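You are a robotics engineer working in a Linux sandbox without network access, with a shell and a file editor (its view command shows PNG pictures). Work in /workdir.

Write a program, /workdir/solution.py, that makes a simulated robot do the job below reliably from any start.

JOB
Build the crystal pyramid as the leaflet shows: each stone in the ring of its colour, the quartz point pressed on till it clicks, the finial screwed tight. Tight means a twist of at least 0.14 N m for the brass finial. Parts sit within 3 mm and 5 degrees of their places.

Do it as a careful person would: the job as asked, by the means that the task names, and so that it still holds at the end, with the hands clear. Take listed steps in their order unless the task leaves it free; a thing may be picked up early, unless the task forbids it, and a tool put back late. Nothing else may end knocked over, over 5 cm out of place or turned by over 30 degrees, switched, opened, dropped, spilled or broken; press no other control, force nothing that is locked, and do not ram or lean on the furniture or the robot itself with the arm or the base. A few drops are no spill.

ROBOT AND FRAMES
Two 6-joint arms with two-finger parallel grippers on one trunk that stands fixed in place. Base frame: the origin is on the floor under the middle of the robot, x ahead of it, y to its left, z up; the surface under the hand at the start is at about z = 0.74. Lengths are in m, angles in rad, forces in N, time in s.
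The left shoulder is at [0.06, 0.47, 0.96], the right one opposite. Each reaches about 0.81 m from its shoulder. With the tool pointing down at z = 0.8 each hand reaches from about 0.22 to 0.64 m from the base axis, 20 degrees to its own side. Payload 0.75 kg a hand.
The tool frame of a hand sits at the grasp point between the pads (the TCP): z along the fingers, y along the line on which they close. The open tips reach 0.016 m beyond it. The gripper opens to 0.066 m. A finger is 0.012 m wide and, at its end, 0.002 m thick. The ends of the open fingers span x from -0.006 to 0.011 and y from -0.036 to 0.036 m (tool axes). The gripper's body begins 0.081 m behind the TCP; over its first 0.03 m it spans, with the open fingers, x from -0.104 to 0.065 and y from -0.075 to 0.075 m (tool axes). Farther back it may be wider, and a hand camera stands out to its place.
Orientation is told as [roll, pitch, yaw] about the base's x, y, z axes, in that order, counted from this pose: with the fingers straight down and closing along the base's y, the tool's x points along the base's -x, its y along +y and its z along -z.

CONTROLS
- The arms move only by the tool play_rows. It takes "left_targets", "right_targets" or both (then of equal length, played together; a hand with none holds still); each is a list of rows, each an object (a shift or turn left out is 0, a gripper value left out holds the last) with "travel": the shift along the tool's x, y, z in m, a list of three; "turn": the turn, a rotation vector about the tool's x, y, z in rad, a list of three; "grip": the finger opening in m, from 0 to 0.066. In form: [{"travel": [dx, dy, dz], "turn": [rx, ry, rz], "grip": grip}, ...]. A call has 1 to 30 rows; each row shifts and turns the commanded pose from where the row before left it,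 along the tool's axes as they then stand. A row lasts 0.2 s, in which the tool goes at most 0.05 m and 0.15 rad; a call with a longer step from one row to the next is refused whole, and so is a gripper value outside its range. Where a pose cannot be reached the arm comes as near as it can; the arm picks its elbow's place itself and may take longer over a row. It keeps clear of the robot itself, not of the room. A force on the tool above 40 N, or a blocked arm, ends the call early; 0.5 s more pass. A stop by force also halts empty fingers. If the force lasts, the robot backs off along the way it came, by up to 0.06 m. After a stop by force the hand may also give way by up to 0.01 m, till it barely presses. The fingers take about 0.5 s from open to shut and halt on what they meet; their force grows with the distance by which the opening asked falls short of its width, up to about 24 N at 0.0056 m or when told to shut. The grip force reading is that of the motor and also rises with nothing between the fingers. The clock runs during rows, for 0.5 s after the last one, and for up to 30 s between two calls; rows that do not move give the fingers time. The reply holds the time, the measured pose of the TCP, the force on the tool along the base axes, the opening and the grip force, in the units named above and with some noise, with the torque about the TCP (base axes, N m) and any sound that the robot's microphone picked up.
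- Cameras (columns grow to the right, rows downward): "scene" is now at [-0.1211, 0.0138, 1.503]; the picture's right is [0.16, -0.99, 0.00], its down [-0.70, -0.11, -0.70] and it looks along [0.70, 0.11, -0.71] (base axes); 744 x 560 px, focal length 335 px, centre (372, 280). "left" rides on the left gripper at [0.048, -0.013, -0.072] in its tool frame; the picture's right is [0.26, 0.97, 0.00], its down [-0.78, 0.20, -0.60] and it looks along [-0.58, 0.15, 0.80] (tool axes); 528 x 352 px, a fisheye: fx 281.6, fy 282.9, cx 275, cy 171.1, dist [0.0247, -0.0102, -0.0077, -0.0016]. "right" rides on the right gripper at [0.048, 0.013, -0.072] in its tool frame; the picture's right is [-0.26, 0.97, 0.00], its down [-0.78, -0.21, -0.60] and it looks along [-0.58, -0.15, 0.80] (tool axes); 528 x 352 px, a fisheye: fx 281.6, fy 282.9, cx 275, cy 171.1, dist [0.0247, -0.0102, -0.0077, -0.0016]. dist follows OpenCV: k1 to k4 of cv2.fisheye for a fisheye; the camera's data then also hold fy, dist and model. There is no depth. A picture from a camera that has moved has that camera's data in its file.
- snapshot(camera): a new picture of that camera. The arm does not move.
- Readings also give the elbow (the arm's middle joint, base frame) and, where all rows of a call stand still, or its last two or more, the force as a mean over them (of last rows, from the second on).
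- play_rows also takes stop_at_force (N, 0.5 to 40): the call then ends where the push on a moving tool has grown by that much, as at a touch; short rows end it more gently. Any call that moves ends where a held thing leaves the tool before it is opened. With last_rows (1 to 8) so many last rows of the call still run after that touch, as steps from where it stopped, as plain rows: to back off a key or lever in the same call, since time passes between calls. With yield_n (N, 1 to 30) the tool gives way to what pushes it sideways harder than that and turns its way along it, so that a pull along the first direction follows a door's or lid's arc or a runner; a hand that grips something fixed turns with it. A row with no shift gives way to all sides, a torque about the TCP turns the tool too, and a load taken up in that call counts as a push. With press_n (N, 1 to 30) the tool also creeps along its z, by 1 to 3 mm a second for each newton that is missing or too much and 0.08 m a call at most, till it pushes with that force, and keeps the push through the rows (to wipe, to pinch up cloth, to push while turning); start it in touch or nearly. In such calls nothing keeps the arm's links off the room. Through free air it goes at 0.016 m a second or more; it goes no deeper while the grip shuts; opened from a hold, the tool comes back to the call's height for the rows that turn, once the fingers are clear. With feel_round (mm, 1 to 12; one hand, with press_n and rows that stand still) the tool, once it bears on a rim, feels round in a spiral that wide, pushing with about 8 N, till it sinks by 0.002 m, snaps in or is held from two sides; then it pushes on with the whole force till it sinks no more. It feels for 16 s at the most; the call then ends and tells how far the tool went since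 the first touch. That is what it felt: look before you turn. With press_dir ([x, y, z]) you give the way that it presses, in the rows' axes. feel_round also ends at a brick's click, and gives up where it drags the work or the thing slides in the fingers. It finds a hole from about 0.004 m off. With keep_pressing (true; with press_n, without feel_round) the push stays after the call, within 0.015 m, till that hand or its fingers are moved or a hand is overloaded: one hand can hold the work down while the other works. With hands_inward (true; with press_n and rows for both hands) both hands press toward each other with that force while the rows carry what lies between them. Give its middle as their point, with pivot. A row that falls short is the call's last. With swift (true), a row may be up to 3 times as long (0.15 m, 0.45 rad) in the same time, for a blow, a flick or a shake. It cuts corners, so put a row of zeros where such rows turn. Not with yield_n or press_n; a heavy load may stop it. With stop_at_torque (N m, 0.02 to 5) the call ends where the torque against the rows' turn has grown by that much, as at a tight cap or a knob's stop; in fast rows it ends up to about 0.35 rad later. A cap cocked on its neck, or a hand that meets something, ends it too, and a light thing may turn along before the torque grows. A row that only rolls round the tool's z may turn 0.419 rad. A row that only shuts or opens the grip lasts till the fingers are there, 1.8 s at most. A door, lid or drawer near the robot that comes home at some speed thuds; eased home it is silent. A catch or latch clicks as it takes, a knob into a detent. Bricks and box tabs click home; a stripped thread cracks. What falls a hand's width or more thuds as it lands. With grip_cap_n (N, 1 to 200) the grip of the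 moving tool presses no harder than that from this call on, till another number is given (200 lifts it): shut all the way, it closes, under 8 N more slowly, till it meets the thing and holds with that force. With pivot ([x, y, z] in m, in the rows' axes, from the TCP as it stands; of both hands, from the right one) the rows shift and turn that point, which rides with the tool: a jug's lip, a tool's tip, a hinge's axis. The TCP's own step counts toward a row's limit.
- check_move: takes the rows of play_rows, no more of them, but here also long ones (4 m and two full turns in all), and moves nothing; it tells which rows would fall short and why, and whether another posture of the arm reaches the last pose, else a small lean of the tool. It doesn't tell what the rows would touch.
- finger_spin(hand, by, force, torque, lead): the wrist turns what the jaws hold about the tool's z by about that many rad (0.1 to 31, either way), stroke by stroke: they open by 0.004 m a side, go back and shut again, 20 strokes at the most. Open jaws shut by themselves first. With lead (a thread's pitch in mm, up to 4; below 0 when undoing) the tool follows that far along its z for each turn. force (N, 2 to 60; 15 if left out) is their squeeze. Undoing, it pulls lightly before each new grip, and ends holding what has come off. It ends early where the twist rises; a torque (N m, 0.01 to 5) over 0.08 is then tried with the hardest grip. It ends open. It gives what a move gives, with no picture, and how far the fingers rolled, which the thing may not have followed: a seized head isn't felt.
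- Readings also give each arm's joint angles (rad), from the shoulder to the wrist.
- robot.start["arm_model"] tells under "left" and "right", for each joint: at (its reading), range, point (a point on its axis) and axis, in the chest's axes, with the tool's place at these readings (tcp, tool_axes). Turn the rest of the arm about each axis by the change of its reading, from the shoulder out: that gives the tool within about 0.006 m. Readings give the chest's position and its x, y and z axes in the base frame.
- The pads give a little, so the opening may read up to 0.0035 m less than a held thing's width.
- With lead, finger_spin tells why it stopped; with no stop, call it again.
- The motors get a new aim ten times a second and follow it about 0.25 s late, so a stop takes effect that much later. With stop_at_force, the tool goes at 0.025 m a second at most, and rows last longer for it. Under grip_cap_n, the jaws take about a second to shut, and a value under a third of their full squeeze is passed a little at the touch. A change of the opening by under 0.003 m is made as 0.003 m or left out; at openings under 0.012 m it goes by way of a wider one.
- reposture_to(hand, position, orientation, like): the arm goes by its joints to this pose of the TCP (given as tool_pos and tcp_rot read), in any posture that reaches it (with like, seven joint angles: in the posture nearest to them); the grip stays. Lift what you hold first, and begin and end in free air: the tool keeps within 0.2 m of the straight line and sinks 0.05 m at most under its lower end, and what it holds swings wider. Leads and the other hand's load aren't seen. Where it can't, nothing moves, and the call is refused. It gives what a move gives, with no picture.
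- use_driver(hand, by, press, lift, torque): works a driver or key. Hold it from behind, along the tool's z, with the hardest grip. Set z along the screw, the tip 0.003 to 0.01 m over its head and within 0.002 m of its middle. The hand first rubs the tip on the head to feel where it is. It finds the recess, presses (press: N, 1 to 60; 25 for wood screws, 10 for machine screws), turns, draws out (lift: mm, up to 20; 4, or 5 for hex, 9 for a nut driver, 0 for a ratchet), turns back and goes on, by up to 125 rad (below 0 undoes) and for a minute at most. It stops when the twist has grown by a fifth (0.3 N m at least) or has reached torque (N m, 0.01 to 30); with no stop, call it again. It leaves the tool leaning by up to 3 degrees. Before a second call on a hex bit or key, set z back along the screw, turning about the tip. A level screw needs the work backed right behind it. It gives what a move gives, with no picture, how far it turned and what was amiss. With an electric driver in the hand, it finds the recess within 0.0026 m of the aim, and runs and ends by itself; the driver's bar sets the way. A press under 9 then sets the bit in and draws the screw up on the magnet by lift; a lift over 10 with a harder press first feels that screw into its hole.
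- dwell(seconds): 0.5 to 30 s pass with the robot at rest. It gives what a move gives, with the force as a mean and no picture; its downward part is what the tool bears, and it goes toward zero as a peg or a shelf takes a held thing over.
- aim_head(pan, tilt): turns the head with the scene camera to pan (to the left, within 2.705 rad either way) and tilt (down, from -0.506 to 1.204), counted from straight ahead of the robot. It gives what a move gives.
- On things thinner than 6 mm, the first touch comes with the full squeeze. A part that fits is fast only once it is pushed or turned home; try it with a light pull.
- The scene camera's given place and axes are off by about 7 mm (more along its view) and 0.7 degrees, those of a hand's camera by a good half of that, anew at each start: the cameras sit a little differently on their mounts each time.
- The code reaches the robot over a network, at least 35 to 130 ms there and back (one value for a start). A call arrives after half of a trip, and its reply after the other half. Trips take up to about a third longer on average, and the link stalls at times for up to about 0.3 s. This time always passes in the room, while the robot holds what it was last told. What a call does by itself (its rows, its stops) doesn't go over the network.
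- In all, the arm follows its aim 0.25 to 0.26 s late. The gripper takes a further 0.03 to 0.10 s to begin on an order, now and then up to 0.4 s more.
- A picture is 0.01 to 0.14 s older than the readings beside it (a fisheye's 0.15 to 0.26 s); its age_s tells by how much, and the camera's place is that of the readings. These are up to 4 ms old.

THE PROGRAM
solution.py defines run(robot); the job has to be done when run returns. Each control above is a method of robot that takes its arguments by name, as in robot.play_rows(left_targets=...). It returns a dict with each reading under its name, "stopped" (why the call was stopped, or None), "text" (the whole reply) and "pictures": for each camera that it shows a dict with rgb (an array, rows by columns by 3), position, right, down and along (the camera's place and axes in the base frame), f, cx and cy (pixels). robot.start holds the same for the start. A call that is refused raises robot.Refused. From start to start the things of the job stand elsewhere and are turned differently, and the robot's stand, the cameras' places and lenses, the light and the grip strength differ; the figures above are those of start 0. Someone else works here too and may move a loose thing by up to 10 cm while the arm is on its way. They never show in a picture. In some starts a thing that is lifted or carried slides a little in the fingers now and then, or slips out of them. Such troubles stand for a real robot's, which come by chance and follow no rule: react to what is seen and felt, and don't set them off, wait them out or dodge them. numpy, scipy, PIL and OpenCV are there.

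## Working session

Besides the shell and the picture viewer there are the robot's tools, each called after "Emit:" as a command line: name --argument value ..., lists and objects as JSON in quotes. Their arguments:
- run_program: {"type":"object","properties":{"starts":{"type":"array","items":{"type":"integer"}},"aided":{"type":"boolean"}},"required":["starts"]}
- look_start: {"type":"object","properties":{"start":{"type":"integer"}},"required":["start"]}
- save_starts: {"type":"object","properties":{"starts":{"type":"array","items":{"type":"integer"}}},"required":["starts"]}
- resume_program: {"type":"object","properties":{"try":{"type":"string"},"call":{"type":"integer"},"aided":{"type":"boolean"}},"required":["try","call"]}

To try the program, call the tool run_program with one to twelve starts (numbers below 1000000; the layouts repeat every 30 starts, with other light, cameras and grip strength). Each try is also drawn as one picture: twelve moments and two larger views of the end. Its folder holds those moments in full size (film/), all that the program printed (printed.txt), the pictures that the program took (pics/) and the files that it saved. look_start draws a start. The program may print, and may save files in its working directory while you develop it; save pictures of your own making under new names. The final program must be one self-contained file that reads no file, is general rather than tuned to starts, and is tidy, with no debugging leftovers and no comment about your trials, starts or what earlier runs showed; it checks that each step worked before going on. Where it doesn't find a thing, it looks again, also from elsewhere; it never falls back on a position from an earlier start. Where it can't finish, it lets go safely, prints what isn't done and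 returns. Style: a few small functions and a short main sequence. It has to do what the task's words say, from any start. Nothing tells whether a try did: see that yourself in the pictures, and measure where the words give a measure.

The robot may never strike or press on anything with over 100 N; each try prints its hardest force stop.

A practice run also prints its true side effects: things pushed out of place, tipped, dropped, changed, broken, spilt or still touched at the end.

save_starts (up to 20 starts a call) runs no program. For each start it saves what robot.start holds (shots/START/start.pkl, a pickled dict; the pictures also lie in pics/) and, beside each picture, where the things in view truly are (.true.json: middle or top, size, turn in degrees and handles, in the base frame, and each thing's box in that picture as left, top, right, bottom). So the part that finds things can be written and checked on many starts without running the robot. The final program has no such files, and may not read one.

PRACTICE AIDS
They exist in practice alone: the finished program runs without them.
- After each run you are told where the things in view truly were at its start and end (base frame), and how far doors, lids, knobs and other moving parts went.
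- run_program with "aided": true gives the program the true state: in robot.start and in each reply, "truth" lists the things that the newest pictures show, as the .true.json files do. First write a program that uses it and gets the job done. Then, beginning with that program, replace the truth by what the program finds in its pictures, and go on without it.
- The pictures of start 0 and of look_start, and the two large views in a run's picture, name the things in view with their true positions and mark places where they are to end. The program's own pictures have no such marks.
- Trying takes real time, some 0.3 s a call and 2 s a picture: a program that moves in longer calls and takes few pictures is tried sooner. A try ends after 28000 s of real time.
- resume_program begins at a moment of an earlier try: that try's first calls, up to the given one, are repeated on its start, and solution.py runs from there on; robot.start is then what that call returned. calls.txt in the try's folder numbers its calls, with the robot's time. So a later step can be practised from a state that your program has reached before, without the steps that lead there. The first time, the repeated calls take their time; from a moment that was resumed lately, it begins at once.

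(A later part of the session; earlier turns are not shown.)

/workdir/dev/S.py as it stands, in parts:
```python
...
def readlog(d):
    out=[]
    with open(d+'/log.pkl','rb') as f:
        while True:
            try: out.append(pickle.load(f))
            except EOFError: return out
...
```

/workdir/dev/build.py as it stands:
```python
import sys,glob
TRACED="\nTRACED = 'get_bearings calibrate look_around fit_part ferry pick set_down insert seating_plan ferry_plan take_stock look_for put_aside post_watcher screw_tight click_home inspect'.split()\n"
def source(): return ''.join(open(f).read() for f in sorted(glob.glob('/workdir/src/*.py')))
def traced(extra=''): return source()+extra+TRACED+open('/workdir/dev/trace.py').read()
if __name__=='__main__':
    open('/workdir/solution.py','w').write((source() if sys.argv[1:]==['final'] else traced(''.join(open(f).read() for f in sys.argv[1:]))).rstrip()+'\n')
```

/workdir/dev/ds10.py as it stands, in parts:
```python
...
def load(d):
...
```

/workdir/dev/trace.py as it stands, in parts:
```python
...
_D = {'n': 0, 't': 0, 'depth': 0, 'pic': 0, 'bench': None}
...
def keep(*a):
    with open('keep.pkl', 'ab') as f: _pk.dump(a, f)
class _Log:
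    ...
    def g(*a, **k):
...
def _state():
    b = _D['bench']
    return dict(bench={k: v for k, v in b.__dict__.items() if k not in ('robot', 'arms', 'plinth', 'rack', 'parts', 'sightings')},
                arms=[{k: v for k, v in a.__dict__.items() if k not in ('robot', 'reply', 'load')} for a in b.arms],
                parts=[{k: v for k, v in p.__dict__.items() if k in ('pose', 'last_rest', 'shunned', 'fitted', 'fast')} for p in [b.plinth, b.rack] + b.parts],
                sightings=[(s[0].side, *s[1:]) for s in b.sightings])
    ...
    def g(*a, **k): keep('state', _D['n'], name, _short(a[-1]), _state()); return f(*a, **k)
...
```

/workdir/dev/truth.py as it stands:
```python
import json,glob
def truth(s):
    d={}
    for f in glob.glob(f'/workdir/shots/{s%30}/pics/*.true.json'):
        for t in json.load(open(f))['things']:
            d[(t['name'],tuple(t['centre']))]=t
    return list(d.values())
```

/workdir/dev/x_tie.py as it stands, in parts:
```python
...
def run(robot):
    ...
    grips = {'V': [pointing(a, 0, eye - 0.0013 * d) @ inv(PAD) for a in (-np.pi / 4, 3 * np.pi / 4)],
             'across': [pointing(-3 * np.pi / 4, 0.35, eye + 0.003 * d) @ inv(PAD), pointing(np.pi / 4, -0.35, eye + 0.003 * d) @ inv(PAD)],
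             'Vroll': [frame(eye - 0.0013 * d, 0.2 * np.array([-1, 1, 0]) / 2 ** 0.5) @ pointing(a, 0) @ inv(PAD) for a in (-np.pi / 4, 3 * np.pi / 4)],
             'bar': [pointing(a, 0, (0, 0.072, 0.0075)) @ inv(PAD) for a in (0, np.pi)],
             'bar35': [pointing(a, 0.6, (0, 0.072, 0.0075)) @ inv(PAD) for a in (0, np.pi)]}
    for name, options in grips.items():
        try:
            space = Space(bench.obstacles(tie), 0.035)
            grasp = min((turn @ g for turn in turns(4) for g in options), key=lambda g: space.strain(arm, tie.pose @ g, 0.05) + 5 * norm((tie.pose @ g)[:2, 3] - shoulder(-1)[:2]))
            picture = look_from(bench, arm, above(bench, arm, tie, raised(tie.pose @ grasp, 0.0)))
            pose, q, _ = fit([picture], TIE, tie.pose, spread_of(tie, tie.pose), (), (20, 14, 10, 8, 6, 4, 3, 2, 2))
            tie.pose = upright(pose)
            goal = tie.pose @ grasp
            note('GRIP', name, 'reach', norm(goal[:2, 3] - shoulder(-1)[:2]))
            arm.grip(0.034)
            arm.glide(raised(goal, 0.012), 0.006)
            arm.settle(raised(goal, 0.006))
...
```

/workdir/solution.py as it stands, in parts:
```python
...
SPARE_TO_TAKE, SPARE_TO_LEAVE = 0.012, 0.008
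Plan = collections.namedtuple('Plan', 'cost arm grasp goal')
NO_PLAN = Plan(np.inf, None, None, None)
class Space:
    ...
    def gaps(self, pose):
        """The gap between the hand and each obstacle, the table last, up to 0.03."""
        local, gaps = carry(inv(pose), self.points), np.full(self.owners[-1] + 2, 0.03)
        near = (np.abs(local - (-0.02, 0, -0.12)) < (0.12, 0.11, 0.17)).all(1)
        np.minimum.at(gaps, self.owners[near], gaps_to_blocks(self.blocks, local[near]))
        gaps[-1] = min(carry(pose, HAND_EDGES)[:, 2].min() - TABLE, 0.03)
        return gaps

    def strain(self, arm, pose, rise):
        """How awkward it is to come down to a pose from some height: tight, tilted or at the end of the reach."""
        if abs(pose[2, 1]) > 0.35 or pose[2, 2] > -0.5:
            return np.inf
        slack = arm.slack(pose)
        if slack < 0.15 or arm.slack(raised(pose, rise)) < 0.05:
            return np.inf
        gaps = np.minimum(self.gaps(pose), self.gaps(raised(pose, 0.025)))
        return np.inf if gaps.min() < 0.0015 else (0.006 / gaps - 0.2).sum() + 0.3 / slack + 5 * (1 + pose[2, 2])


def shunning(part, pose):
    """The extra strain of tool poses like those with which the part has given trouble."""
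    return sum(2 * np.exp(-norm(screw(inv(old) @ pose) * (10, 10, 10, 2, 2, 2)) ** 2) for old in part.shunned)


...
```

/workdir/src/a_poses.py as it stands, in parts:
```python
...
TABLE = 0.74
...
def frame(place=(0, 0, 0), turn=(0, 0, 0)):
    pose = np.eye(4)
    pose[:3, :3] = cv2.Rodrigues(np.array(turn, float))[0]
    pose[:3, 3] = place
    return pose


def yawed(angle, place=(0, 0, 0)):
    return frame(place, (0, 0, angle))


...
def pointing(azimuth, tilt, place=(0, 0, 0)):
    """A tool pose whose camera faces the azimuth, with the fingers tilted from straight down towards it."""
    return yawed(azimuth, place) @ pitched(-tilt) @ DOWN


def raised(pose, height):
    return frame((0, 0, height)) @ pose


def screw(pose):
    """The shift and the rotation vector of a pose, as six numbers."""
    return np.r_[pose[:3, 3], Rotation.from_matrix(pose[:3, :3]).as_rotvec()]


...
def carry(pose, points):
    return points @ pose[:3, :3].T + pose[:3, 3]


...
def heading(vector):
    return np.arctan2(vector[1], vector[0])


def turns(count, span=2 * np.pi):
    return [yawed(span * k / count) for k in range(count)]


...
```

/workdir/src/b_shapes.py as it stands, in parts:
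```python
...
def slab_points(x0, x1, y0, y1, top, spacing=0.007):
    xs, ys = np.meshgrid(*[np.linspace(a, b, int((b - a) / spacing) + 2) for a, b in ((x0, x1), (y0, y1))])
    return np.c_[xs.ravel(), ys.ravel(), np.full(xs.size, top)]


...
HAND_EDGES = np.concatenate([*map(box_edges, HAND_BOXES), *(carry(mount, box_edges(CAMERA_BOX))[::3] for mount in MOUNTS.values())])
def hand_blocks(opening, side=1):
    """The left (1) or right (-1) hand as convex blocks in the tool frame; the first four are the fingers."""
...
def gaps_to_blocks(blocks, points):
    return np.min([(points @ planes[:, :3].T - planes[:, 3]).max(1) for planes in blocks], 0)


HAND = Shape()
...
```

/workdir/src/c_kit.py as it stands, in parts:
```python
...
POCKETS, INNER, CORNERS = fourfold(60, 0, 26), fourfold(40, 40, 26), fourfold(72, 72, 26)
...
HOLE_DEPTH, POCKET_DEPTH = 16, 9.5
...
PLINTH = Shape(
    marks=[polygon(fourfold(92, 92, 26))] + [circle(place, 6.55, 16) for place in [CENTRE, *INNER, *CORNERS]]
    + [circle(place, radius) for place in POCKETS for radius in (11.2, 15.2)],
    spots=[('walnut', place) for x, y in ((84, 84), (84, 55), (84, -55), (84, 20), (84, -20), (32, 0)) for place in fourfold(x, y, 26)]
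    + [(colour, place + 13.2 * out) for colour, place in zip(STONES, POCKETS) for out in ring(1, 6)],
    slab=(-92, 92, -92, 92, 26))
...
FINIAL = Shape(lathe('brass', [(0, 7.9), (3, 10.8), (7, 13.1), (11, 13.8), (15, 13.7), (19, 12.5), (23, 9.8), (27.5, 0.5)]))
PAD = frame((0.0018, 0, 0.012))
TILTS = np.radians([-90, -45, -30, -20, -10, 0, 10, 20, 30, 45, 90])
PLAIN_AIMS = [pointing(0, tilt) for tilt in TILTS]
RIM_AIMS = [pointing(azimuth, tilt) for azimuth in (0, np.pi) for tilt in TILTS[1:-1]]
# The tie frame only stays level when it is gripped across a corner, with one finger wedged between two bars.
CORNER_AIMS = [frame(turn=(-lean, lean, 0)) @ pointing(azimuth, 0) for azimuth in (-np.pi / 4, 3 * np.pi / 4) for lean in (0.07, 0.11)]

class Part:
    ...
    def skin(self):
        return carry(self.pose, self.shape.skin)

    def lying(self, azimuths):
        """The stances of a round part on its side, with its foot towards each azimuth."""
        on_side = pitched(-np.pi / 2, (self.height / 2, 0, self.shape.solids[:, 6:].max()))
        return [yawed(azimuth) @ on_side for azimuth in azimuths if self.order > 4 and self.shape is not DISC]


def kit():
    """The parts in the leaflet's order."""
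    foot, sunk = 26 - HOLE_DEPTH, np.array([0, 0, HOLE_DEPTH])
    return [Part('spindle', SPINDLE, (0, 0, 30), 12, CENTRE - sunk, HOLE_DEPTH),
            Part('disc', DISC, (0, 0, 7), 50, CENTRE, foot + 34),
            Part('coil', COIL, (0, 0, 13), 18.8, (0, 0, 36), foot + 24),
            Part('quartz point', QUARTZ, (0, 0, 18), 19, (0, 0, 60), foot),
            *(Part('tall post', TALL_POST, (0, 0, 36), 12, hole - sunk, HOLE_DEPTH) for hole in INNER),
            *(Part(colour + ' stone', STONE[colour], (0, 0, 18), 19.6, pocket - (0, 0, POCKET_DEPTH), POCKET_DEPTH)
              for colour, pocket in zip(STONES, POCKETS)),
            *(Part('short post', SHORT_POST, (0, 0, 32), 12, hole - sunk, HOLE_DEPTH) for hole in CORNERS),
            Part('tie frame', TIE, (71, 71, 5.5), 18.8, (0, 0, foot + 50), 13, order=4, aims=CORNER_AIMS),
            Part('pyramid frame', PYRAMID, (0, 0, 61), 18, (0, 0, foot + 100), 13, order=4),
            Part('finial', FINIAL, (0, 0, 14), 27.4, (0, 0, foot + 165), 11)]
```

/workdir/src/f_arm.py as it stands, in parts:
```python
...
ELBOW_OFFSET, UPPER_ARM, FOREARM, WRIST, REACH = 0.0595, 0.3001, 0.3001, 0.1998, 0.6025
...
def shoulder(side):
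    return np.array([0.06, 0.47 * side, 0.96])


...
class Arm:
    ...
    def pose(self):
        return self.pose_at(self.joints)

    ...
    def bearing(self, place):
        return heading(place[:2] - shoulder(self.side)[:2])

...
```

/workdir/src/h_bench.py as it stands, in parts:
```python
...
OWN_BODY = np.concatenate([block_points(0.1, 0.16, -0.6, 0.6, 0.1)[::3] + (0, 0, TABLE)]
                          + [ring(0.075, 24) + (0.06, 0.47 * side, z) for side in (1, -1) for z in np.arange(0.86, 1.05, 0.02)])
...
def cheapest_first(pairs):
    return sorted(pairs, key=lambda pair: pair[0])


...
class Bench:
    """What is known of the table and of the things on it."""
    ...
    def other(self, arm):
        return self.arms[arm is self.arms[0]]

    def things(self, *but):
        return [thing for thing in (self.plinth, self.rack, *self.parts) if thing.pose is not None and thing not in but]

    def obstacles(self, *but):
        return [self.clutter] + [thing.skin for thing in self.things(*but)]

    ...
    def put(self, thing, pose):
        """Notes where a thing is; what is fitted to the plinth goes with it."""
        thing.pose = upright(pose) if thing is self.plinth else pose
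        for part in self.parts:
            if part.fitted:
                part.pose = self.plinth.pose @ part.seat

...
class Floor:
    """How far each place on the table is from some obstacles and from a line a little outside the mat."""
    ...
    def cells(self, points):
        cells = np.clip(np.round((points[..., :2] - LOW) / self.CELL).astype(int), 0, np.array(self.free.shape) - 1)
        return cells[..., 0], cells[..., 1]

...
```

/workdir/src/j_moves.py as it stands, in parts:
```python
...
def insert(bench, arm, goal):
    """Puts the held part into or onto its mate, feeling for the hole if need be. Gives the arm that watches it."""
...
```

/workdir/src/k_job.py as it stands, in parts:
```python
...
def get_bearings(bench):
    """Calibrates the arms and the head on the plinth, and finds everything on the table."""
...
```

```bash
cd /workdir && cat > /tmp/lay.py <<'EOF'
import sys; sys.path.insert(0,'/workdir/dev')
from S import *
from truth import truth
LAY={k%30:v for k,v in pickle.load(open('dev/lay22.pkl','rb')).items()}
for s in range(30):
    T=truth(s); g=lambda n:[np.array(t['centre'][:2]) for t in T if t['name']==n]
    sp=g('brass spindle')[0]; tall=g('tall copper post')
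    f=lambda c:'(%.2f %.2f|%.2f)'%(*c,min(norm(c-shoulder(k)[:2]) for k in (1,-1)))
    o=[s,'sp',f(sp),'pl',f(g('walnut plinth')[0]),'di',f(g('black spiral disc')[0]),'co',f(g('copper coil')[0])]
    if s in LAY:
        P=LAY[s][2]; o+=['qu',f(P[5][:2,3]),'ti',f(P[18][:2,3]),'py',f(P[19][:2,3]),'fi',f(P[20][:2,3]), 'mat %.2f %.2f %.2f %.2f'%(*LAY[s][0][0],*LAY[s][0][2])]
    print(*o)
EOF
python3 /tmp/lay.py
```

```text
0 sp (0.48 0.20|0.50) pl (0.40 0.04|0.54) di (0.25 0.11|0.40) co (0.52 0.16|0.56) qu (0.34 0.17|0.41) ti (0.41 -0.31|0.38) py (0.34 -0.14|0.43) fi (0.27 -0.30|0.27) mat 0.17 -0.37 0.57 0.43
1 sp (0.58 0.15|0.61) pl (0.47 -0.03|0.60) di (0.60 -0.24|0.59) co (0.62 0.07|0.69) qu (0.48 0.41|0.43) ti (0.57 -0.40|0.51) py (0.45 -0.22|0.46) fi (0.33 -0.37|0.29) mat 0.28 -0.42 0.68 0.38
2 sp (0.63 0.26|0.61) pl (0.49 0.10|0.57) di (0.72 0.26|0.69) co (0.33 -0.10|0.46) qu (0.38 0.24|0.39) ti (0.61 -0.22|0.60) py (0.43 -0.12|0.51) fi (0.57 -0.06|0.65) mat 0.32 -0.32 0.72 0.48
3 sp (0.58 0.15|0.61) pl (0.52 -0.01|0.64) di (0.35 0.02|0.54) co (0.42 -0.26|0.42) qu (0.57 -0.19|0.58) ti (0.48 -0.44|0.42) py (0.32 -0.22|0.36) fi (0.31 -0.34|0.28) mat 0.27 -0.42 0.67 0.38
4 sp (0.58 0.15|0.61) pl (0.50 -0.02|0.63) di (0.40 -0.17|0.45) co (0.34 0.12|0.45) qu (0.34 -0.28|0.34) ti (0.56 -0.31|0.52) py (0.37 -0.38|0.33) fi (0.54 -0.16|0.57) mat 0.27 -0.41 0.65 0.38
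5 sp (0.53 0.20|0.54) pl (0.44 0.03|0.58) di (0.39 0.27|0.39) co (0.28 0.06|0.47) qu (0.61 0.20|0.61) ti (0.55 -0.27|0.52) py (0.33 -0.18|0.40) fi (0.29 -0.03|0.50) mat 0.22 -0.37 0.62 0.43
6 sp (0.53 0.20|0.54) pl (0.46 -0.01|0.61) di (0.30 0.01|0.51) co (0.60 -0.08|0.66) qu (0.27 -0.08|0.45) ti (0.50 -0.23|0.50) py (0.29 -0.22|0.34) fi (0.28 -0.32|0.27) mat 0.23 -0.37 0.63 0.43
7 sp (0.48 0.20|0.50) pl (0.39 0.06|0.53) di (0.21 0.17|0.34) co (0.40 0.23|0.41) qu (0.25 -0.24|0.30) ti (0.56 -0.22|0.56) py (0.27 -0.12|0.41) fi (0.24 -0.32|0.23) mat 0.18 -0.37 0.58 0.43
8 sp (0.63 0.26|0.61) pl (0.55 0.08|0.63) di (0.69 0.19|0.69) co (0.51 -0.10|0.58) qu (0.46 0.22|0.47) ti (0.60 -0.22|0.59) py (0.40 -0.25|0.41) fi (0.32 -0.13|0.43) mat 0.33 -0.32 0.73 0.48
9 sp (0.58 0.20|0.59) pl (0.38 0.22|0.40) di (0.58 -0.04|0.68) co (0.57 0.09|0.64) qu (0.35 -0.18|0.41) ti (0.57 -0.22|0.57) py (0.37 -0.09|0.49) fi (0.41 -0.25|0.41) mat 0.28 -0.37 0.68 0.42
10 sp (0.53 0.15|0.57) pl (0.49 -0.02|0.62) di (0.23 0.08|0.42) co (0.29 0.19|0.36) qu (0.40 0.22|0.42) ti (0.49 -0.31|0.46) py (0.27 -0.20|0.34) fi (0.37 -0.33|0.34) mat 0.22 -0.43 0.62 0.37
11 sp (0.53 0.15|0.57) pl (0.50 -0.00|0.64) di (0.41 0.29|0.40) co (0.26 -0.30|0.26) qu (0.34 0.00|0.54) ti (0.51 -0.27|0.49) py (0.32 -0.18|0.39) fi (0.38 -0.28|0.38) mat 0.22 -0.42 0.62 0.38
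12 sp (0.53 0.26|0.52) pl (0.48 0.07|0.58) di (0.42 0.27|0.41) co (0.51 -0.07|0.60) qu (0.33 -0.04|0.51) ti (0.58 -0.22|0.57) py (0.36 -0.12|0.46) fi (0.62 -0.09|0.67) mat 0.23 -0.32 0.63 0.48
13 sp (0.53 0.20|0.54) pl (0.49 0.02|0.62) di (0.39 0.25|0.40) co (0.32 0.21|0.36) qu (0.41 0.35|0.37) ti (0.53 -0.27|0.51) py (0.33 -0.29|0.32) fi (0.51 -0.14|0.56) mat 0.22 -0.37 0.62 0.43
14 sp (0.53 0.30|0.50) pl (0.50 0.16|0.54) di (0.33 0.13|0.43) co (0.37 0.33|0.34) qu (0.58 0.41|0.52) ti (0.44 -0.20|0.46) py (0.33 -0.03|0.51) fi (0.43 0.02|0.59) mat 0.23 -0.27 0.63 0.53
15 sp (0.58 0.20|0.59) pl (0.55 0.01|0.67) di (0.33 -0.18|0.40) co (0.33 0.15|0.41) qu (0.48 0.17|0.52) ti (0.54 -0.23|0.54) py (0.36 0.01|0.55) fi (0.38 -0.24|0.39) mat 0.27 -0.37 0.67 0.43
16 sp (0.58 0.15|0.61) pl (0.53 -0.03|0.64) di (0.30 0.03|0.51) co (0.40 0.05|0.54) qu (0.42 0.22|0.44) ti (0.57 -0.35|0.53) py (0.31 -0.32|0.29) fi (0.36 -0.09|0.48) mat 0.28 -0.42 0.68 0.38
17 sp (0.53 0.15|0.57) pl (0.49 -0.02|0.62) di (0.32 0.12|0.44) co (0.31 -0.34|0.28) qu (0.36 0.21|0.40) ti (0.53 -0.26|0.52) py (0.31 -0.15|0.40) fi (0.32 -0.28|0.32) mat 0.22 -0.42 0.62 0.38
18 sp (0.53 0.15|0.57) pl (0.44 -0.05|0.56) di (0.34 0.18|0.40) co (0.28 -0.08|0.44) qu (0.34 0.10|0.46) ti (0.50 -0.27|0.48) py (0.33 -0.27|0.34) fi (0.40 -0.41|0.35) mat 0.22 -0.42 0.62 0.38
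19 sp (0.53 0.20|0.54) pl (0.49 0.03|0.61) di (0.40 -0.15|0.46) co (0.36 -0.28|0.36)
20 sp (0.58 0.20|0.59) pl (0.53 0.01|0.66) di (0.44 0.18|0.48) co (0.39 -0.06|0.53)
21 sp (0.53 0.20|0.54) pl (0.39 -0.07|0.52) di (0.35 0.18|0.41) co (0.56 -0.02|0.67) qu (0.54 0.04|0.65) ti (0.50 -0.33|0.46) py (0.32 -0.31|0.31) fi (0.23 -0.09|0.42) mat 0.23 -0.37 0.63 0.43
22 sp (0.48 0.20|0.50) pl (0.39 0.01|0.56) di (0.22 0.15|0.36) co (0.36 0.21|0.40)
23 sp (0.53 0.20|0.54) pl (0.47 0.03|0.61) di (0.27 0.10|0.42) co (0.34 0.06|0.49)
24 sp (0.53 0.30|0.50) pl (0.52 0.10|0.59) di (0.37 -0.17|0.43) co (0.35 0.27|0.35) qu (0.45 0.25|0.44) ti (0.54 -0.16|0.57) py (0.31 -0.03|0.51) fi (0.40 -0.29|0.39) mat 0.23 -0.27 0.63 0.53
25 sp (0.53 0.20|0.54) pl (0.41 0.04|0.56) di (0.33 0.24|0.36) co (0.41 -0.10|0.51)
26 sp (0.58 0.26|0.56) pl (0.50 0.09|0.58) di (0.44 0.32|0.41) co (0.41 -0.33|0.38)
27 sp (0.58 0.15|0.61) pl (0.45 0.01|0.61) di (0.38 -0.18|0.43) co (0.47 0.24|0.47)
28 sp (0.63 0.15|0.65) pl (0.51 -0.08|0.60) di (0.37 0.07|0.51) co (0.44 0.17|0.48)
29 sp (0.63 0.30|0.60) pl (0.57 0.11|0.63) di (0.39 0.32|0.36) co (0.58 -0.15|0.62) qu (0.35 0.18|0.41) ti (0.72 -0.21|0.71) py (0.40 -0.11|0.49) fi (0.39 -0.02|0.56) mat 0.33 -0.27 0.72 0.53
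```

```bash
cd /workdir && cat > dev/x_bear.py <<'EOF'


def run(robot):
    bench = Bench(robot)
    get_bearings(bench)
    keep('state', _D['n'], 'bearings', '', _state())
EOF
cat > src/i_plan.py <<'EOF'
# ---------------------------------------------------------------------------------------------- planning

SPARE_TO_TAKE, SPARE_TO_LEAVE, LEAST_GAP = 0.012, 0.008, 0.0015
Plan = collections.namedtuple('Plan', 'cost arm grasp goal')
NO_PLAN = Plan(np.inf, None, None, None)


class Space:
    """The obstacles about a hand with some opening; those with a finite toll can be cleared away."""

    def __init__(self, arm, clouds, opening, tolls=np.inf):
        self.arm, self.points, self.blocks, self.tolls = arm, np.concatenate(clouds), hand_blocks(opening, arm.side), tolls
        self.owners = np.repeat(np.arange(len(clouds)), [len(cloud) for cloud in clouds])

    def gaps(self, pose):
        """The gap between the hand and each obstacle, the table last, up to 0.03."""
        local, gaps = carry(inv(pose), self.points), np.full(self.owners[-1] + 2, 0.03)
        near = (np.abs(local - (-0.02, 0, -0.12)) < (0.12, 0.11, 0.17)).all(1)
        np.minimum.at(gaps, self.owners[near], gaps_to_blocks(self.blocks, local[near]))
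        gaps[-1] = min(carry(pose, HAND_EDGES)[:, 2].min() - TABLE, 0.03)
        return gaps

    def gaps_on_the_way(self, pose):
        return np.minimum(self.gaps(pose), self.gaps(raised(pose, 0.025)))

    def strain(self, pose, rise):
        """How awkward it is to come down to a pose from some height: tight, tilted or at the end of the reach."""
        if abs(pose[2, 1]) > 0.35 or pose[2, 2] > -0.5:
            return np.inf
        slack = self.arm.slack(pose)
        if slack < 0.15 or self.arm.slack(raised(pose, rise)) < 0.05:
            return np.inf
        gaps, stretch = self.gaps_on_the_way(pose), norm(pose[:3, 3] - WRIST * pose[:3, 2] - shoulder(self.arm.side))
        tight = np.where(gaps < LEAST_GAP, self.tolls, 0.006 / np.maximum(gaps, LEAST_GAP) - 0.2).sum()
        return tight + 0.2 / slack + 20 * max(stretch - 0.52, 0) + 6 * (1 + pose[2, 2])


class Planner:
    """Plans grips and places for one part. Loose parts in the way cost a toll; reserved points are kept clear of."""

    def __init__(self, bench, part, toll=np.inf, reserved=()):
        self.bench, self.part, self.toll, self.reserved = bench, part, toll, list(reserved)
        self.loose, self.obstacles = bench.loose(part), bench.obstacles(part)
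        self.tolls = np.array([np.inf, *(toll if thing in self.loose else np.inf for thing in bench.things(part)), np.inf])

    def space(self, arm, spare):
        return Space(arm, self.obstacles, self.part.width + spare, self.tolls)

    def shunning(self, pose):
        """The extra strain of tool poses like those with which the part has given trouble."""
        return sum(2 * np.exp(-norm(screw(inv(old) @ pose) * (10, 10, 10, 2, 2, 2)) ** 2) for old in self.part.shunned)

    def grips(self, arm):
        """The grips in which the hand's body clears the part, with the extra strain of holding it high up."""
        part, body = self.part, hand_blocks(0, arm.side)[4:]
        return [(40 * ((grip @ PAD)[2, 3] - part.pinch[2]), grip) for grip in part.grips
                if gaps_to_blocks(body, carry(inv(grip), part.shape.skin)).min() > 0.004]

    def grasps(self, arm):
        """For each grip, its easiest turn where the part is: the strain, the grip and the tool pose in the part's frame."""
        part, space, found = self.part, self.space(arm, SPARE_TO_TAKE), []
        for extra, grip in self.grips(arm):
            options = [turn @ grip for turn in turns(part.order)]
            strains = [space.strain(part.pose @ grasp, 0.04) + self.shunning(part.pose @ grasp) for grasp in options]
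            found += [(min(strains) + extra, grip, options[int(np.argmin(strains))])] if min(strains) < np.inf else []
        return found

    def best(self, arm, options, goal, facing=None):
        """The easiest of the grasps with which the part can also be brought to a goal; the camera likes to face a place."""
        space, best = self.space(arm, SPARE_TO_LEAVE), NO_PLAN
        for cost, grip, grasp in cheapest_first(options):
            for turn in turns(self.part.order) if cost < best.cost else []:
                tool = goal @ turn @ grip
                total = cost + space.strain(tool, self.part.depth + 0.04) + self.shunning(tool)
                if facing is not None:
                    total += 0.4 + 4 * (facing - tool[:3, 3])[:2] @ tool[:2, 0]
                if total < best.cost:
                    best = Plan(total, arm, grasp, tool @ inv(grasp))
        return best

    def seating(self, ideal=False):
        """The easiest way to seat the part, taking it where it is or at an ideal place. The finial is held straight, to be spun."""
        plinth, least_upright, plans = self.bench.plinth.pose, 0.999 if self.part.shape is FINIAL else 0.8, []
        for arm in self.bench.arms:
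            options = [(extra, grip, grip) for extra, grip in self.grips(arm)] if ideal else self.grasps(arm)
            options = [option for option in options if -option[1][2, 2] > least_upright]
            plans.append(self.best(arm, options, plinth @ self.part.seat, plinth[:3, 3]))
        return cheapest_first(plans)[0]

    def free_spots(self, arm, stances):
        """A few resting poses with room about them, within reach of an arm and handy for the left one."""
        bench, part, places = self.bench, self.part, slab_points(0.22, 0.66, -0.4, 0.56, TABLE, 0.012)
        floor, bare = (Floor(bench.mat, bench.obstacles(part, *gone) + self.reserved) for gone in ([], self.loose))
        left, own = (norm((places - shoulder(side))[:, :2], axis=1) - norm(part.pinch[:2]) for side in (1, arm.side))
        moved = norm((places - part.pose[:3, 3])[:, :2], axis=1)
        costs = 2 * moved + 20 * np.maximum([left - 0.48, own - 0.55, 0.32 - left, 0.27 - places[:, 0], 0.04 - moved], 0).sum(0)
        spots, chosen = [], []
        for stance in stances:
            points = carry(stance, part.shape.skin[::len(part.shape.skin) // 60 + 1])
            room, bare_room = floor.room(places, points), bare.room(places, points)
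            totals = costs + np.where(room > 0.016, 0.04 / room.clip(0.016, 0.05), self.toll + 0.04 / bare_room.clip(0.016, 0.05))
            spots += [(totals[k], frame(places[k]) @ stance) for k in np.flatnonzero((bare_room > 0.016) & (totals < np.inf))]
        for cost, spot in cheapest_first(spots)[:400]:
            if all(norm(spot[:2] - other[:2]) > 0.04 for _, other in chosen):
                chosen.append((cost, spot))
        return chosen[:6]

    def resting(self, options):
        """The easiest way to stand the part somewhere handy with one of each arm's grasps; failing that, to lay it down."""
        part, plans = self.part, [NO_PLAN]
        for stances in (turns(1 if part.order > 4 else 4, np.pi / 2), part.lying([self.bench.arms[0].bearing(part.pose[:3, 3])])):
            for arm, own in options.items():
                for cost, spot in self.free_spots(arm, stances) if own else []:
                    plan = self.best(arm, own, spot)
                    plans.append(plan._replace(cost=plan.cost + cost))
            if cheapest_first(plans)[0].arm:
                break
        return cheapest_first(plans)[0]

    def ferrying(self):
        return self.resting({arm: self.grasps(arm) for arm in self.bench.arms})

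    def routes(self):
        """Ways to slide the plinth into easy reach of the left arm, best first, as the poses passed."""
        floor, routes = Floor(self.bench.mat, self.bench.obstacles(self.part, *self.loose)), []
        start, yaw, edge = self.part.pose[:3, 3], heading(self.part.pose[:, 0]), PLINTH.marks[:96:2, :3]
        ends, loose = slab_points(0.28, 0.54, -0.05, 0.4, TABLE, 0.01), [part.skin[::5] for part in self.loose]
        reaches = norm((ends - shoulder(1))[:, :2], axis=1)
        drawbacks = 4 * np.maximum(reaches - 0.43, 0) + 5 * np.maximum(0.34 - ends[:, 0], 0)
        for end_yaw in (yaw, np.round(yaw / (np.pi / 2)) * np.pi / 2):
            rooms = floor.room(ends, carry(yawed(end_yaw), edge))
            for k, share in itertools.product(np.flatnonzero((np.abs(reaches - 0.44) < 0.05) & (rooms > 0.016)), (0.5, 0.75, 1)):
                via = start + (ends[k] - start) * (share, 1 - share, 0)
                places = np.r_[np.linspace(start, via, 8), np.linspace(via, ends[k], 8)[1:]]
                route = [yawed(np.interp(n, (1, 8), (yaw, end_yaw)), place) for n, place in enumerate(places)]
                gaps = floor.gaps[floor.cells(np.array([carry(pose, edge) for pose in route]))].min(1)
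                if gaps.min() >= min(gaps[0] - 0.001, 0.012):
                    back = inv(route[3:])[:, :2]
                    blocking = sum(np.abs(back[..., :3] @ points.T + back[..., 3:]).max(1).min() < 0.11 for points in loose)
                    cost = norm(np.diff(places, axis=0), axis=1).sum() + 0.1 * blocking + 0.1 * abs(end_yaw - yaw)
                    routes.append((cost + drawbacks[k] + 0.003 / rooms[k], route))
        return [route for _, route in cheapest_first(routes)]

    def sliding(self, arm):
        """The best route for the plinth along which a grip on its rim lasts, as the goal of a plan."""
        for route in self.routes()[:60]:
            space = Space(arm, self.bench.obstacles(self.part, *self.loose), self.part.width + SPARE_TO_LEAVE)
            crowded, plans = self.space(arm, SPARE_TO_LEAVE), [NO_PLAN]
            for grasp in (turn @ grip for turn in turns(4) for grip in self.part.grips):
                if all(arm.slack(pose @ grasp) > 0.15 for pose in route):
                    cost = np.mean([crowded.strain(pose @ grasp, 0.04) for pose in route[::2]]) + self.shunning(route[0] @ grasp)
                    plans.append(Plan(cost, arm, grasp, route))
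            if cheapest_first(plans)[0].arm:
                return cheapest_first(plans)[0]
        return NO_PLAN

    def in_the_way(self, plan, route):
        """The loose parts that hinder a plan on which the part passes some poses, and the points that must stay clear."""
        tools = [pose @ plan.grasp for pose in (self.part.pose, *route)]
        passed = np.concatenate([carry(pose, self.part.shape.skin) for pose in route])
        space, tree = Space(plan.arm, [self.bench.clutter] + [part.skin for part in self.loose], self.part.width + SPARE_TO_TAKE), KDTree(passed[:, :2])
        gaps = np.min([space.gaps_on_the_way(tool) for tool in tools], 0)[1:]
        parts = [part for part, gap in zip(self.loose, gaps) if gap < LEAST_GAP or tree.query(part.skin[:, :2])[0].min() < 0.014]
        return parts, [passed] + [carry(tool, HAND.skin) for tool in tools]
EOF
python3 - <<'EOF'
def sub(f,a,b):
    s=open(f).read(); assert s.count(a)==1,(f,a,s.count(a)); open(f,'w').write(s.replace(a,b))
sub('src/i_plan.py','''        for route in self.routes()[:60]:
            space = Space(arm, self.bench.obstacles(self.part, *self.loose), self.part.width + SPARE_TO_LEAVE)
            crowded, plans = self.space(arm, SPARE_TO_LEAVE), [NO_PLAN]
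''','''        space = self.space(arm, SPARE_TO_LEAVE)
        for route in self.routes()[:60]:
            plans = [NO_PLAN]
''')
sub('src/i_plan.py','crowded.strain','space.strain')
sub('src/h_bench.py','''    def obstacles(self, *but):''','''    def loose(self, *but):
        return [part for part in self.things(self.plinth, self.rack, *but) if not part.fitted]

    def obstacles(self, *but):''')
sub('src/c_kit.py',"TILTS = np.radians([-90, -45, -30, -20, -10, 0, 10, 20, 30, 45, 90])","TILTS = np.radians([-90, -45, -30, -20, -10, 0, 10, 20, 30, 40, 52, 90])")
sub('src/c_kit.py',"RIM_AIMS = ","PEG_AIMS = PLAIN_AIMS + [raised(aim, 0.017) for aim in PLAIN_AIMS[2:-1]]\nRIM_AIMS = ")
sub('src/c_kit.py',"CORNER_AIMS = [frame(turn=(-lean, lean, 0)) @ pointing(azimuth, 0) for azimuth in (-np.pi / 4, 3 * np.pi / 4) for lean in (0.07, 0.11)]",
"""CORNER_AIMS = [frame(turn=(-lean, lean, 0)) @ pointing(azimuth, tilt)
               for azimuth in (-np.pi / 4, 3 * np.pi / 4) for lean in (0.07, 0.13) for tilt in (0, -0.2, 0.2)]""")
sub('src/c_kit.py',"CENTRE - sunk, HOLE_DEPTH),","CENTRE - sunk, HOLE_DEPTH, aims=PEG_AIMS),")
sub('src/c_kit.py',"hole - sunk, HOLE_DEPTH) for hole in INNER","hole - sunk, HOLE_DEPTH, aims=PEG_AIMS) for hole in INNER")
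sub('src/c_kit.py',"STONE[colour], (0, 0, 18)","STONE[colour], (0, 0, 20)")
EOF
cat > dev/dry.py <<'EOF'
import sys; sys.path.insert(0,'/workdir/dev')
from S import *
class R: pass
def mk(L,offsets=None):
    r=R(); r.start=readlog('/workdir/runs/010_start30')[0][3]; b=Bench(r); b.mat,b.clutter,poses=L[:3]
    c=b.clutter; b.clutter=np.r_[OWN_BODY,c[c[:,0]>0.2]]; b.arms[0].left_bound=max(b.mat[2,1]+0.27,0.6)
    for t,p in zip([b.plinth,b.rack]+b.parts,poses): t.pose=p
    if len(L)>3:
        for a,o in zip(b.arms,L[3]): a.offsets=o
    return b
def tilt(plan): return '%d%s'%(round(np.degrees(np.arcsin(-plan.grasp[2,0]))),'' )
def clear(b,P,plan,route,out):
    parts,res=P.in_the_way(plan,route)
    for p in parts: out.append('<'+p.name[:3]); fer(b,p,out,res); out[-1]+='>'
def fer(b,p,out,res=()):
    P=Planner(b,p,np.inf if res else 4,res); f=P.ferrying()
    if not f.arm: out.append('F-INF'+str(p.pose[:2,3])); return False
    clear(b,P,f,[f.goal],out) if not res else 0
    out.append('F%s%.1f/%s'%(f.arm.name[0],f.cost,tilt(f))); p.pose=f.goal; return True
def dry(b):
    P=Planner(b,b.plinth,4); pl=P.sliding(b.arms[0]); out=[]
    if pl.arm: clear(b,P,pl,pl.goal[3:],out); b.put(b.plinth,pl.goal[-1]); out.append('S%.1f/%s'%(pl.cost,tilt(pl)))
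    else: out.append('NOSLIDE')
    out.append('r=%.2f %s'%(norm((b.plinth.pose[:3,3]-shoulder(1))[:2]),b.plinth.pose[:2,3]))
    for p in b.parts:
        out.append('|'+p.name[:2]); ideal=Planner(b,p).seating(True).cost
        for patience in (3.5,5,7,50):
            pl=Planner(b,p).seating()
            if pl.cost<ideal+patience or not fer(b,p,out): break
        out.append('%s%.1f/%s'%('R' if pl.arm and pl.arm.side<0 else '',pl.cost,tilt(pl) if pl.arm else '')); p.fitted=True; b.put(b.plinth,b.plinth.pose)
    return ' '.join(out).replace(' |','|')
if __name__=='__main__':
    LAY=pickle.load(open(sys.argv[1],'rb')); keys=list(LAY)[int(sys.argv[2])::2] if len(sys.argv)==3 else [k for k in LAY if str(k%30) in sys.argv[3:]][int(sys.argv[2])::2]
    for s in keys: t0=time.time(); print(s%30,dry(mk(LAY[s])),round(time.time()-t0),flush=True)
EOF
python3 dev/build.py dev/x_bear.py; sed -i "s/seating_plan ferry_plan //" dev/build.py; python3 dev/build.py dev/x_bear.py; (timeout 560 python3 dev/dry.py dev/lay22.pkl 0 0 1 2 3 4 8 29 16 > /tmp/d0.txt 2>&1 &) ; timeout 560 python3 dev/dry.py dev/lay22.pkl 1 0 1 2 3 4 8 29 16 > /tmp/d1.txt 2>&1; sleep 15; cat /tmp/d0.txt /tmp/d1.txt | cut -c1-520
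```

```text
0 <dis Fl2.2/10> <qua Fl2.0/0> S0.6/0 r=0.49 [0.34 0.07]|sp 2.3/0|di 3.4/-10|co 3.0/10|qu 2.0/0|ta 2.1/0|ta 2.0/0|ta 2.1/0|ta 2.1/-10|bl 6.6/20|pi 4.7/20|pu Fl5.2/30 4.9/0|gr Fl3.4/20 5.4/0|sh 1.6/0|sh 1.6/0|sh 1.7/0|sh 4.2/10|ti R3.4/0|py R2.7/-20|fi Fr4.8/-10 Fl4.3/10 1.5/0 40
29 <qua Fl2.0/0> <pur Fl2.1/-10> S0.7/0 r=0.48 [0.43 0.17]|sp 4.2/20|di 3.5/10|co Fr6.2/20 2.6/10|qu 2.1/0|ta 3.6/20|ta 3.5/10|ta 3.1/20|ta 2.8/-10|bl 5.2/0|pi 4.3/30|pu 4.5/20|gr 4.9/0|sh 2.3/10|sh 2.1/0|sh 2.0/10|sh 4.0/0|ti F-INF[ 0.72 -0.21] inf/|py Fl5.7/-30 1.0/0|fi Fl3.2/20 1.5/0 37
3 <dis Fl3.7/-10> <blu Fl2.6/0> <pur Fl3.5/0> S1.7/-20 r=0.43 [0.38 0.18]|sp Fl6.9/-20 1.6/0|di 4.2/-10|co Fr3.2/10 2.4/0|qu Fr3.9/20 2.1/0|ta 3.9/-10|ta 3.5/-10|ta 3.0/10|ta 2.2/10|bl 4.8/0|pi 5.6/30|pu 4.8/30|gr 4.5/20|sh 2.5/10|sh 2.3/0|sh 1.7/0|sh 2.4/0|ti R5.7/-11|py Fr3.6/-10 1.3/10|fi Fr3.4/-10 1.5/0 42
8 <qua Fl1.9/0> <pur Fl2.1/0> <gre Fl2.5/-10> S0.9/0 r=0.45 [0.43 0.21]|sp Fl6.1/-30 1.5/0|di F-INF[0.69 0.2 ] inf/|co Fr4.8/20 3.0/10|qu 2.0/0|ta 4.2/20|ta 4.0/20|ta 3.4/20|ta 2.8/-10|bl 4.8/0|pi 4.6/20|pu 4.6/20|gr 4.9/0|sh 2.7/10|sh 2.5/0|sh 2.0/10|sh 3.0/0|ti Fr3.0/0 3.9/-11|py Fr4.9/-10 2.6/-20|fi Fr4.0/10 2.9/0 35
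2 <qua Fl1.8/-10> <pin Fl1.8/0> S0.4/0 r=0.48 [0.42 0.17]|sp Fl5.9/-20 1.6/0|di F-INF[0.71 0.26] inf/|co 4.5/30|qu 2.1/0|ta 4.2/20|ta 4.0/20|ta 3.4/20|ta 2.9/-10|bl 5.4/0|pi 4.3/30|pu 4.4/30|gr Fl5.6/30 4.8/0|sh 2.7/10|sh 2.5/0|sh 2.1/10|sh 3.7/0|ti Fr6.6/0 Fr6.9/-11 Fr7.2/11 Fr6.9/-11 inf/|py Fr4.7/-10 2.6/20|fi Fr6.7/30 2.9/0 32
1 <blu Fl2.1/0> <pur Fl2.7/-10> S0.9/-10 r=0.46 [0.39 0.15]|sp Fl6.5/-20 1.6/0|di Fr5.3/-20 3.7/10|co Fl8.3/40 2.4/0|qu 1.9/0|ta 4.1/-10|ta 3.6/-10|ta 3.2/10|ta 2.3/-10|bl 4.8/0|pi 5.0/30|pu 4.3/30|gr R5.9/30|sh 2.7/10|sh 2.4/0|sh 1.9/0|sh 3.3/0|ti R4.8/0|py Fr4.2/-10 1.9/20|fi Fr3.8/-10 1.8/0 41
4 <coi Fl2.1/0> <blu Fl2.6/-10> <pur Fl2.7/0> S0.8/-10 r=0.45 [0.38 0.15]|sp Fl5.7/-10 1.7/0|di Fr3.7/10 3.5/10|co 2.5/0|qu Fr3.5/-10 2.3/10|ta 3.8/-10|ta 3.4/0|ta 2.9/0|ta 2.3/-10|bl 5.0/0|pi 5.9/30|pu 4.5/30|gr 5.4/0|sh 2.4/10|sh 2.2/0|sh 1.7/0|sh 3.1/0|ti R4.5/-11|py Fr4.4/0 1.8/20|fi Fr4.2/-10 1.9/0 47
16 <dis Fl2.6/0> <coi Fl2.7/-10> <fin Fl5.4/-30> S1.8/30 r=0.48 [0.37 0.1 ]|sp Fl6.9/-20 1.7/0|di 3.7/10|co 2.6/0|qu 2.0/0|ta 4.2/-10|ta 3.8/-10|ta 3.7/-10|ta 1.8/10|bl 4.4/30|pi 6.2/30|pu 6.2/0|gr 4.9/0|sh 3.0/10|sh 2.4/10|sh 4.3/0|sh 1.6/0|ti R3.5/0|py R3.8/-30|fi 1.4/0 36
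```

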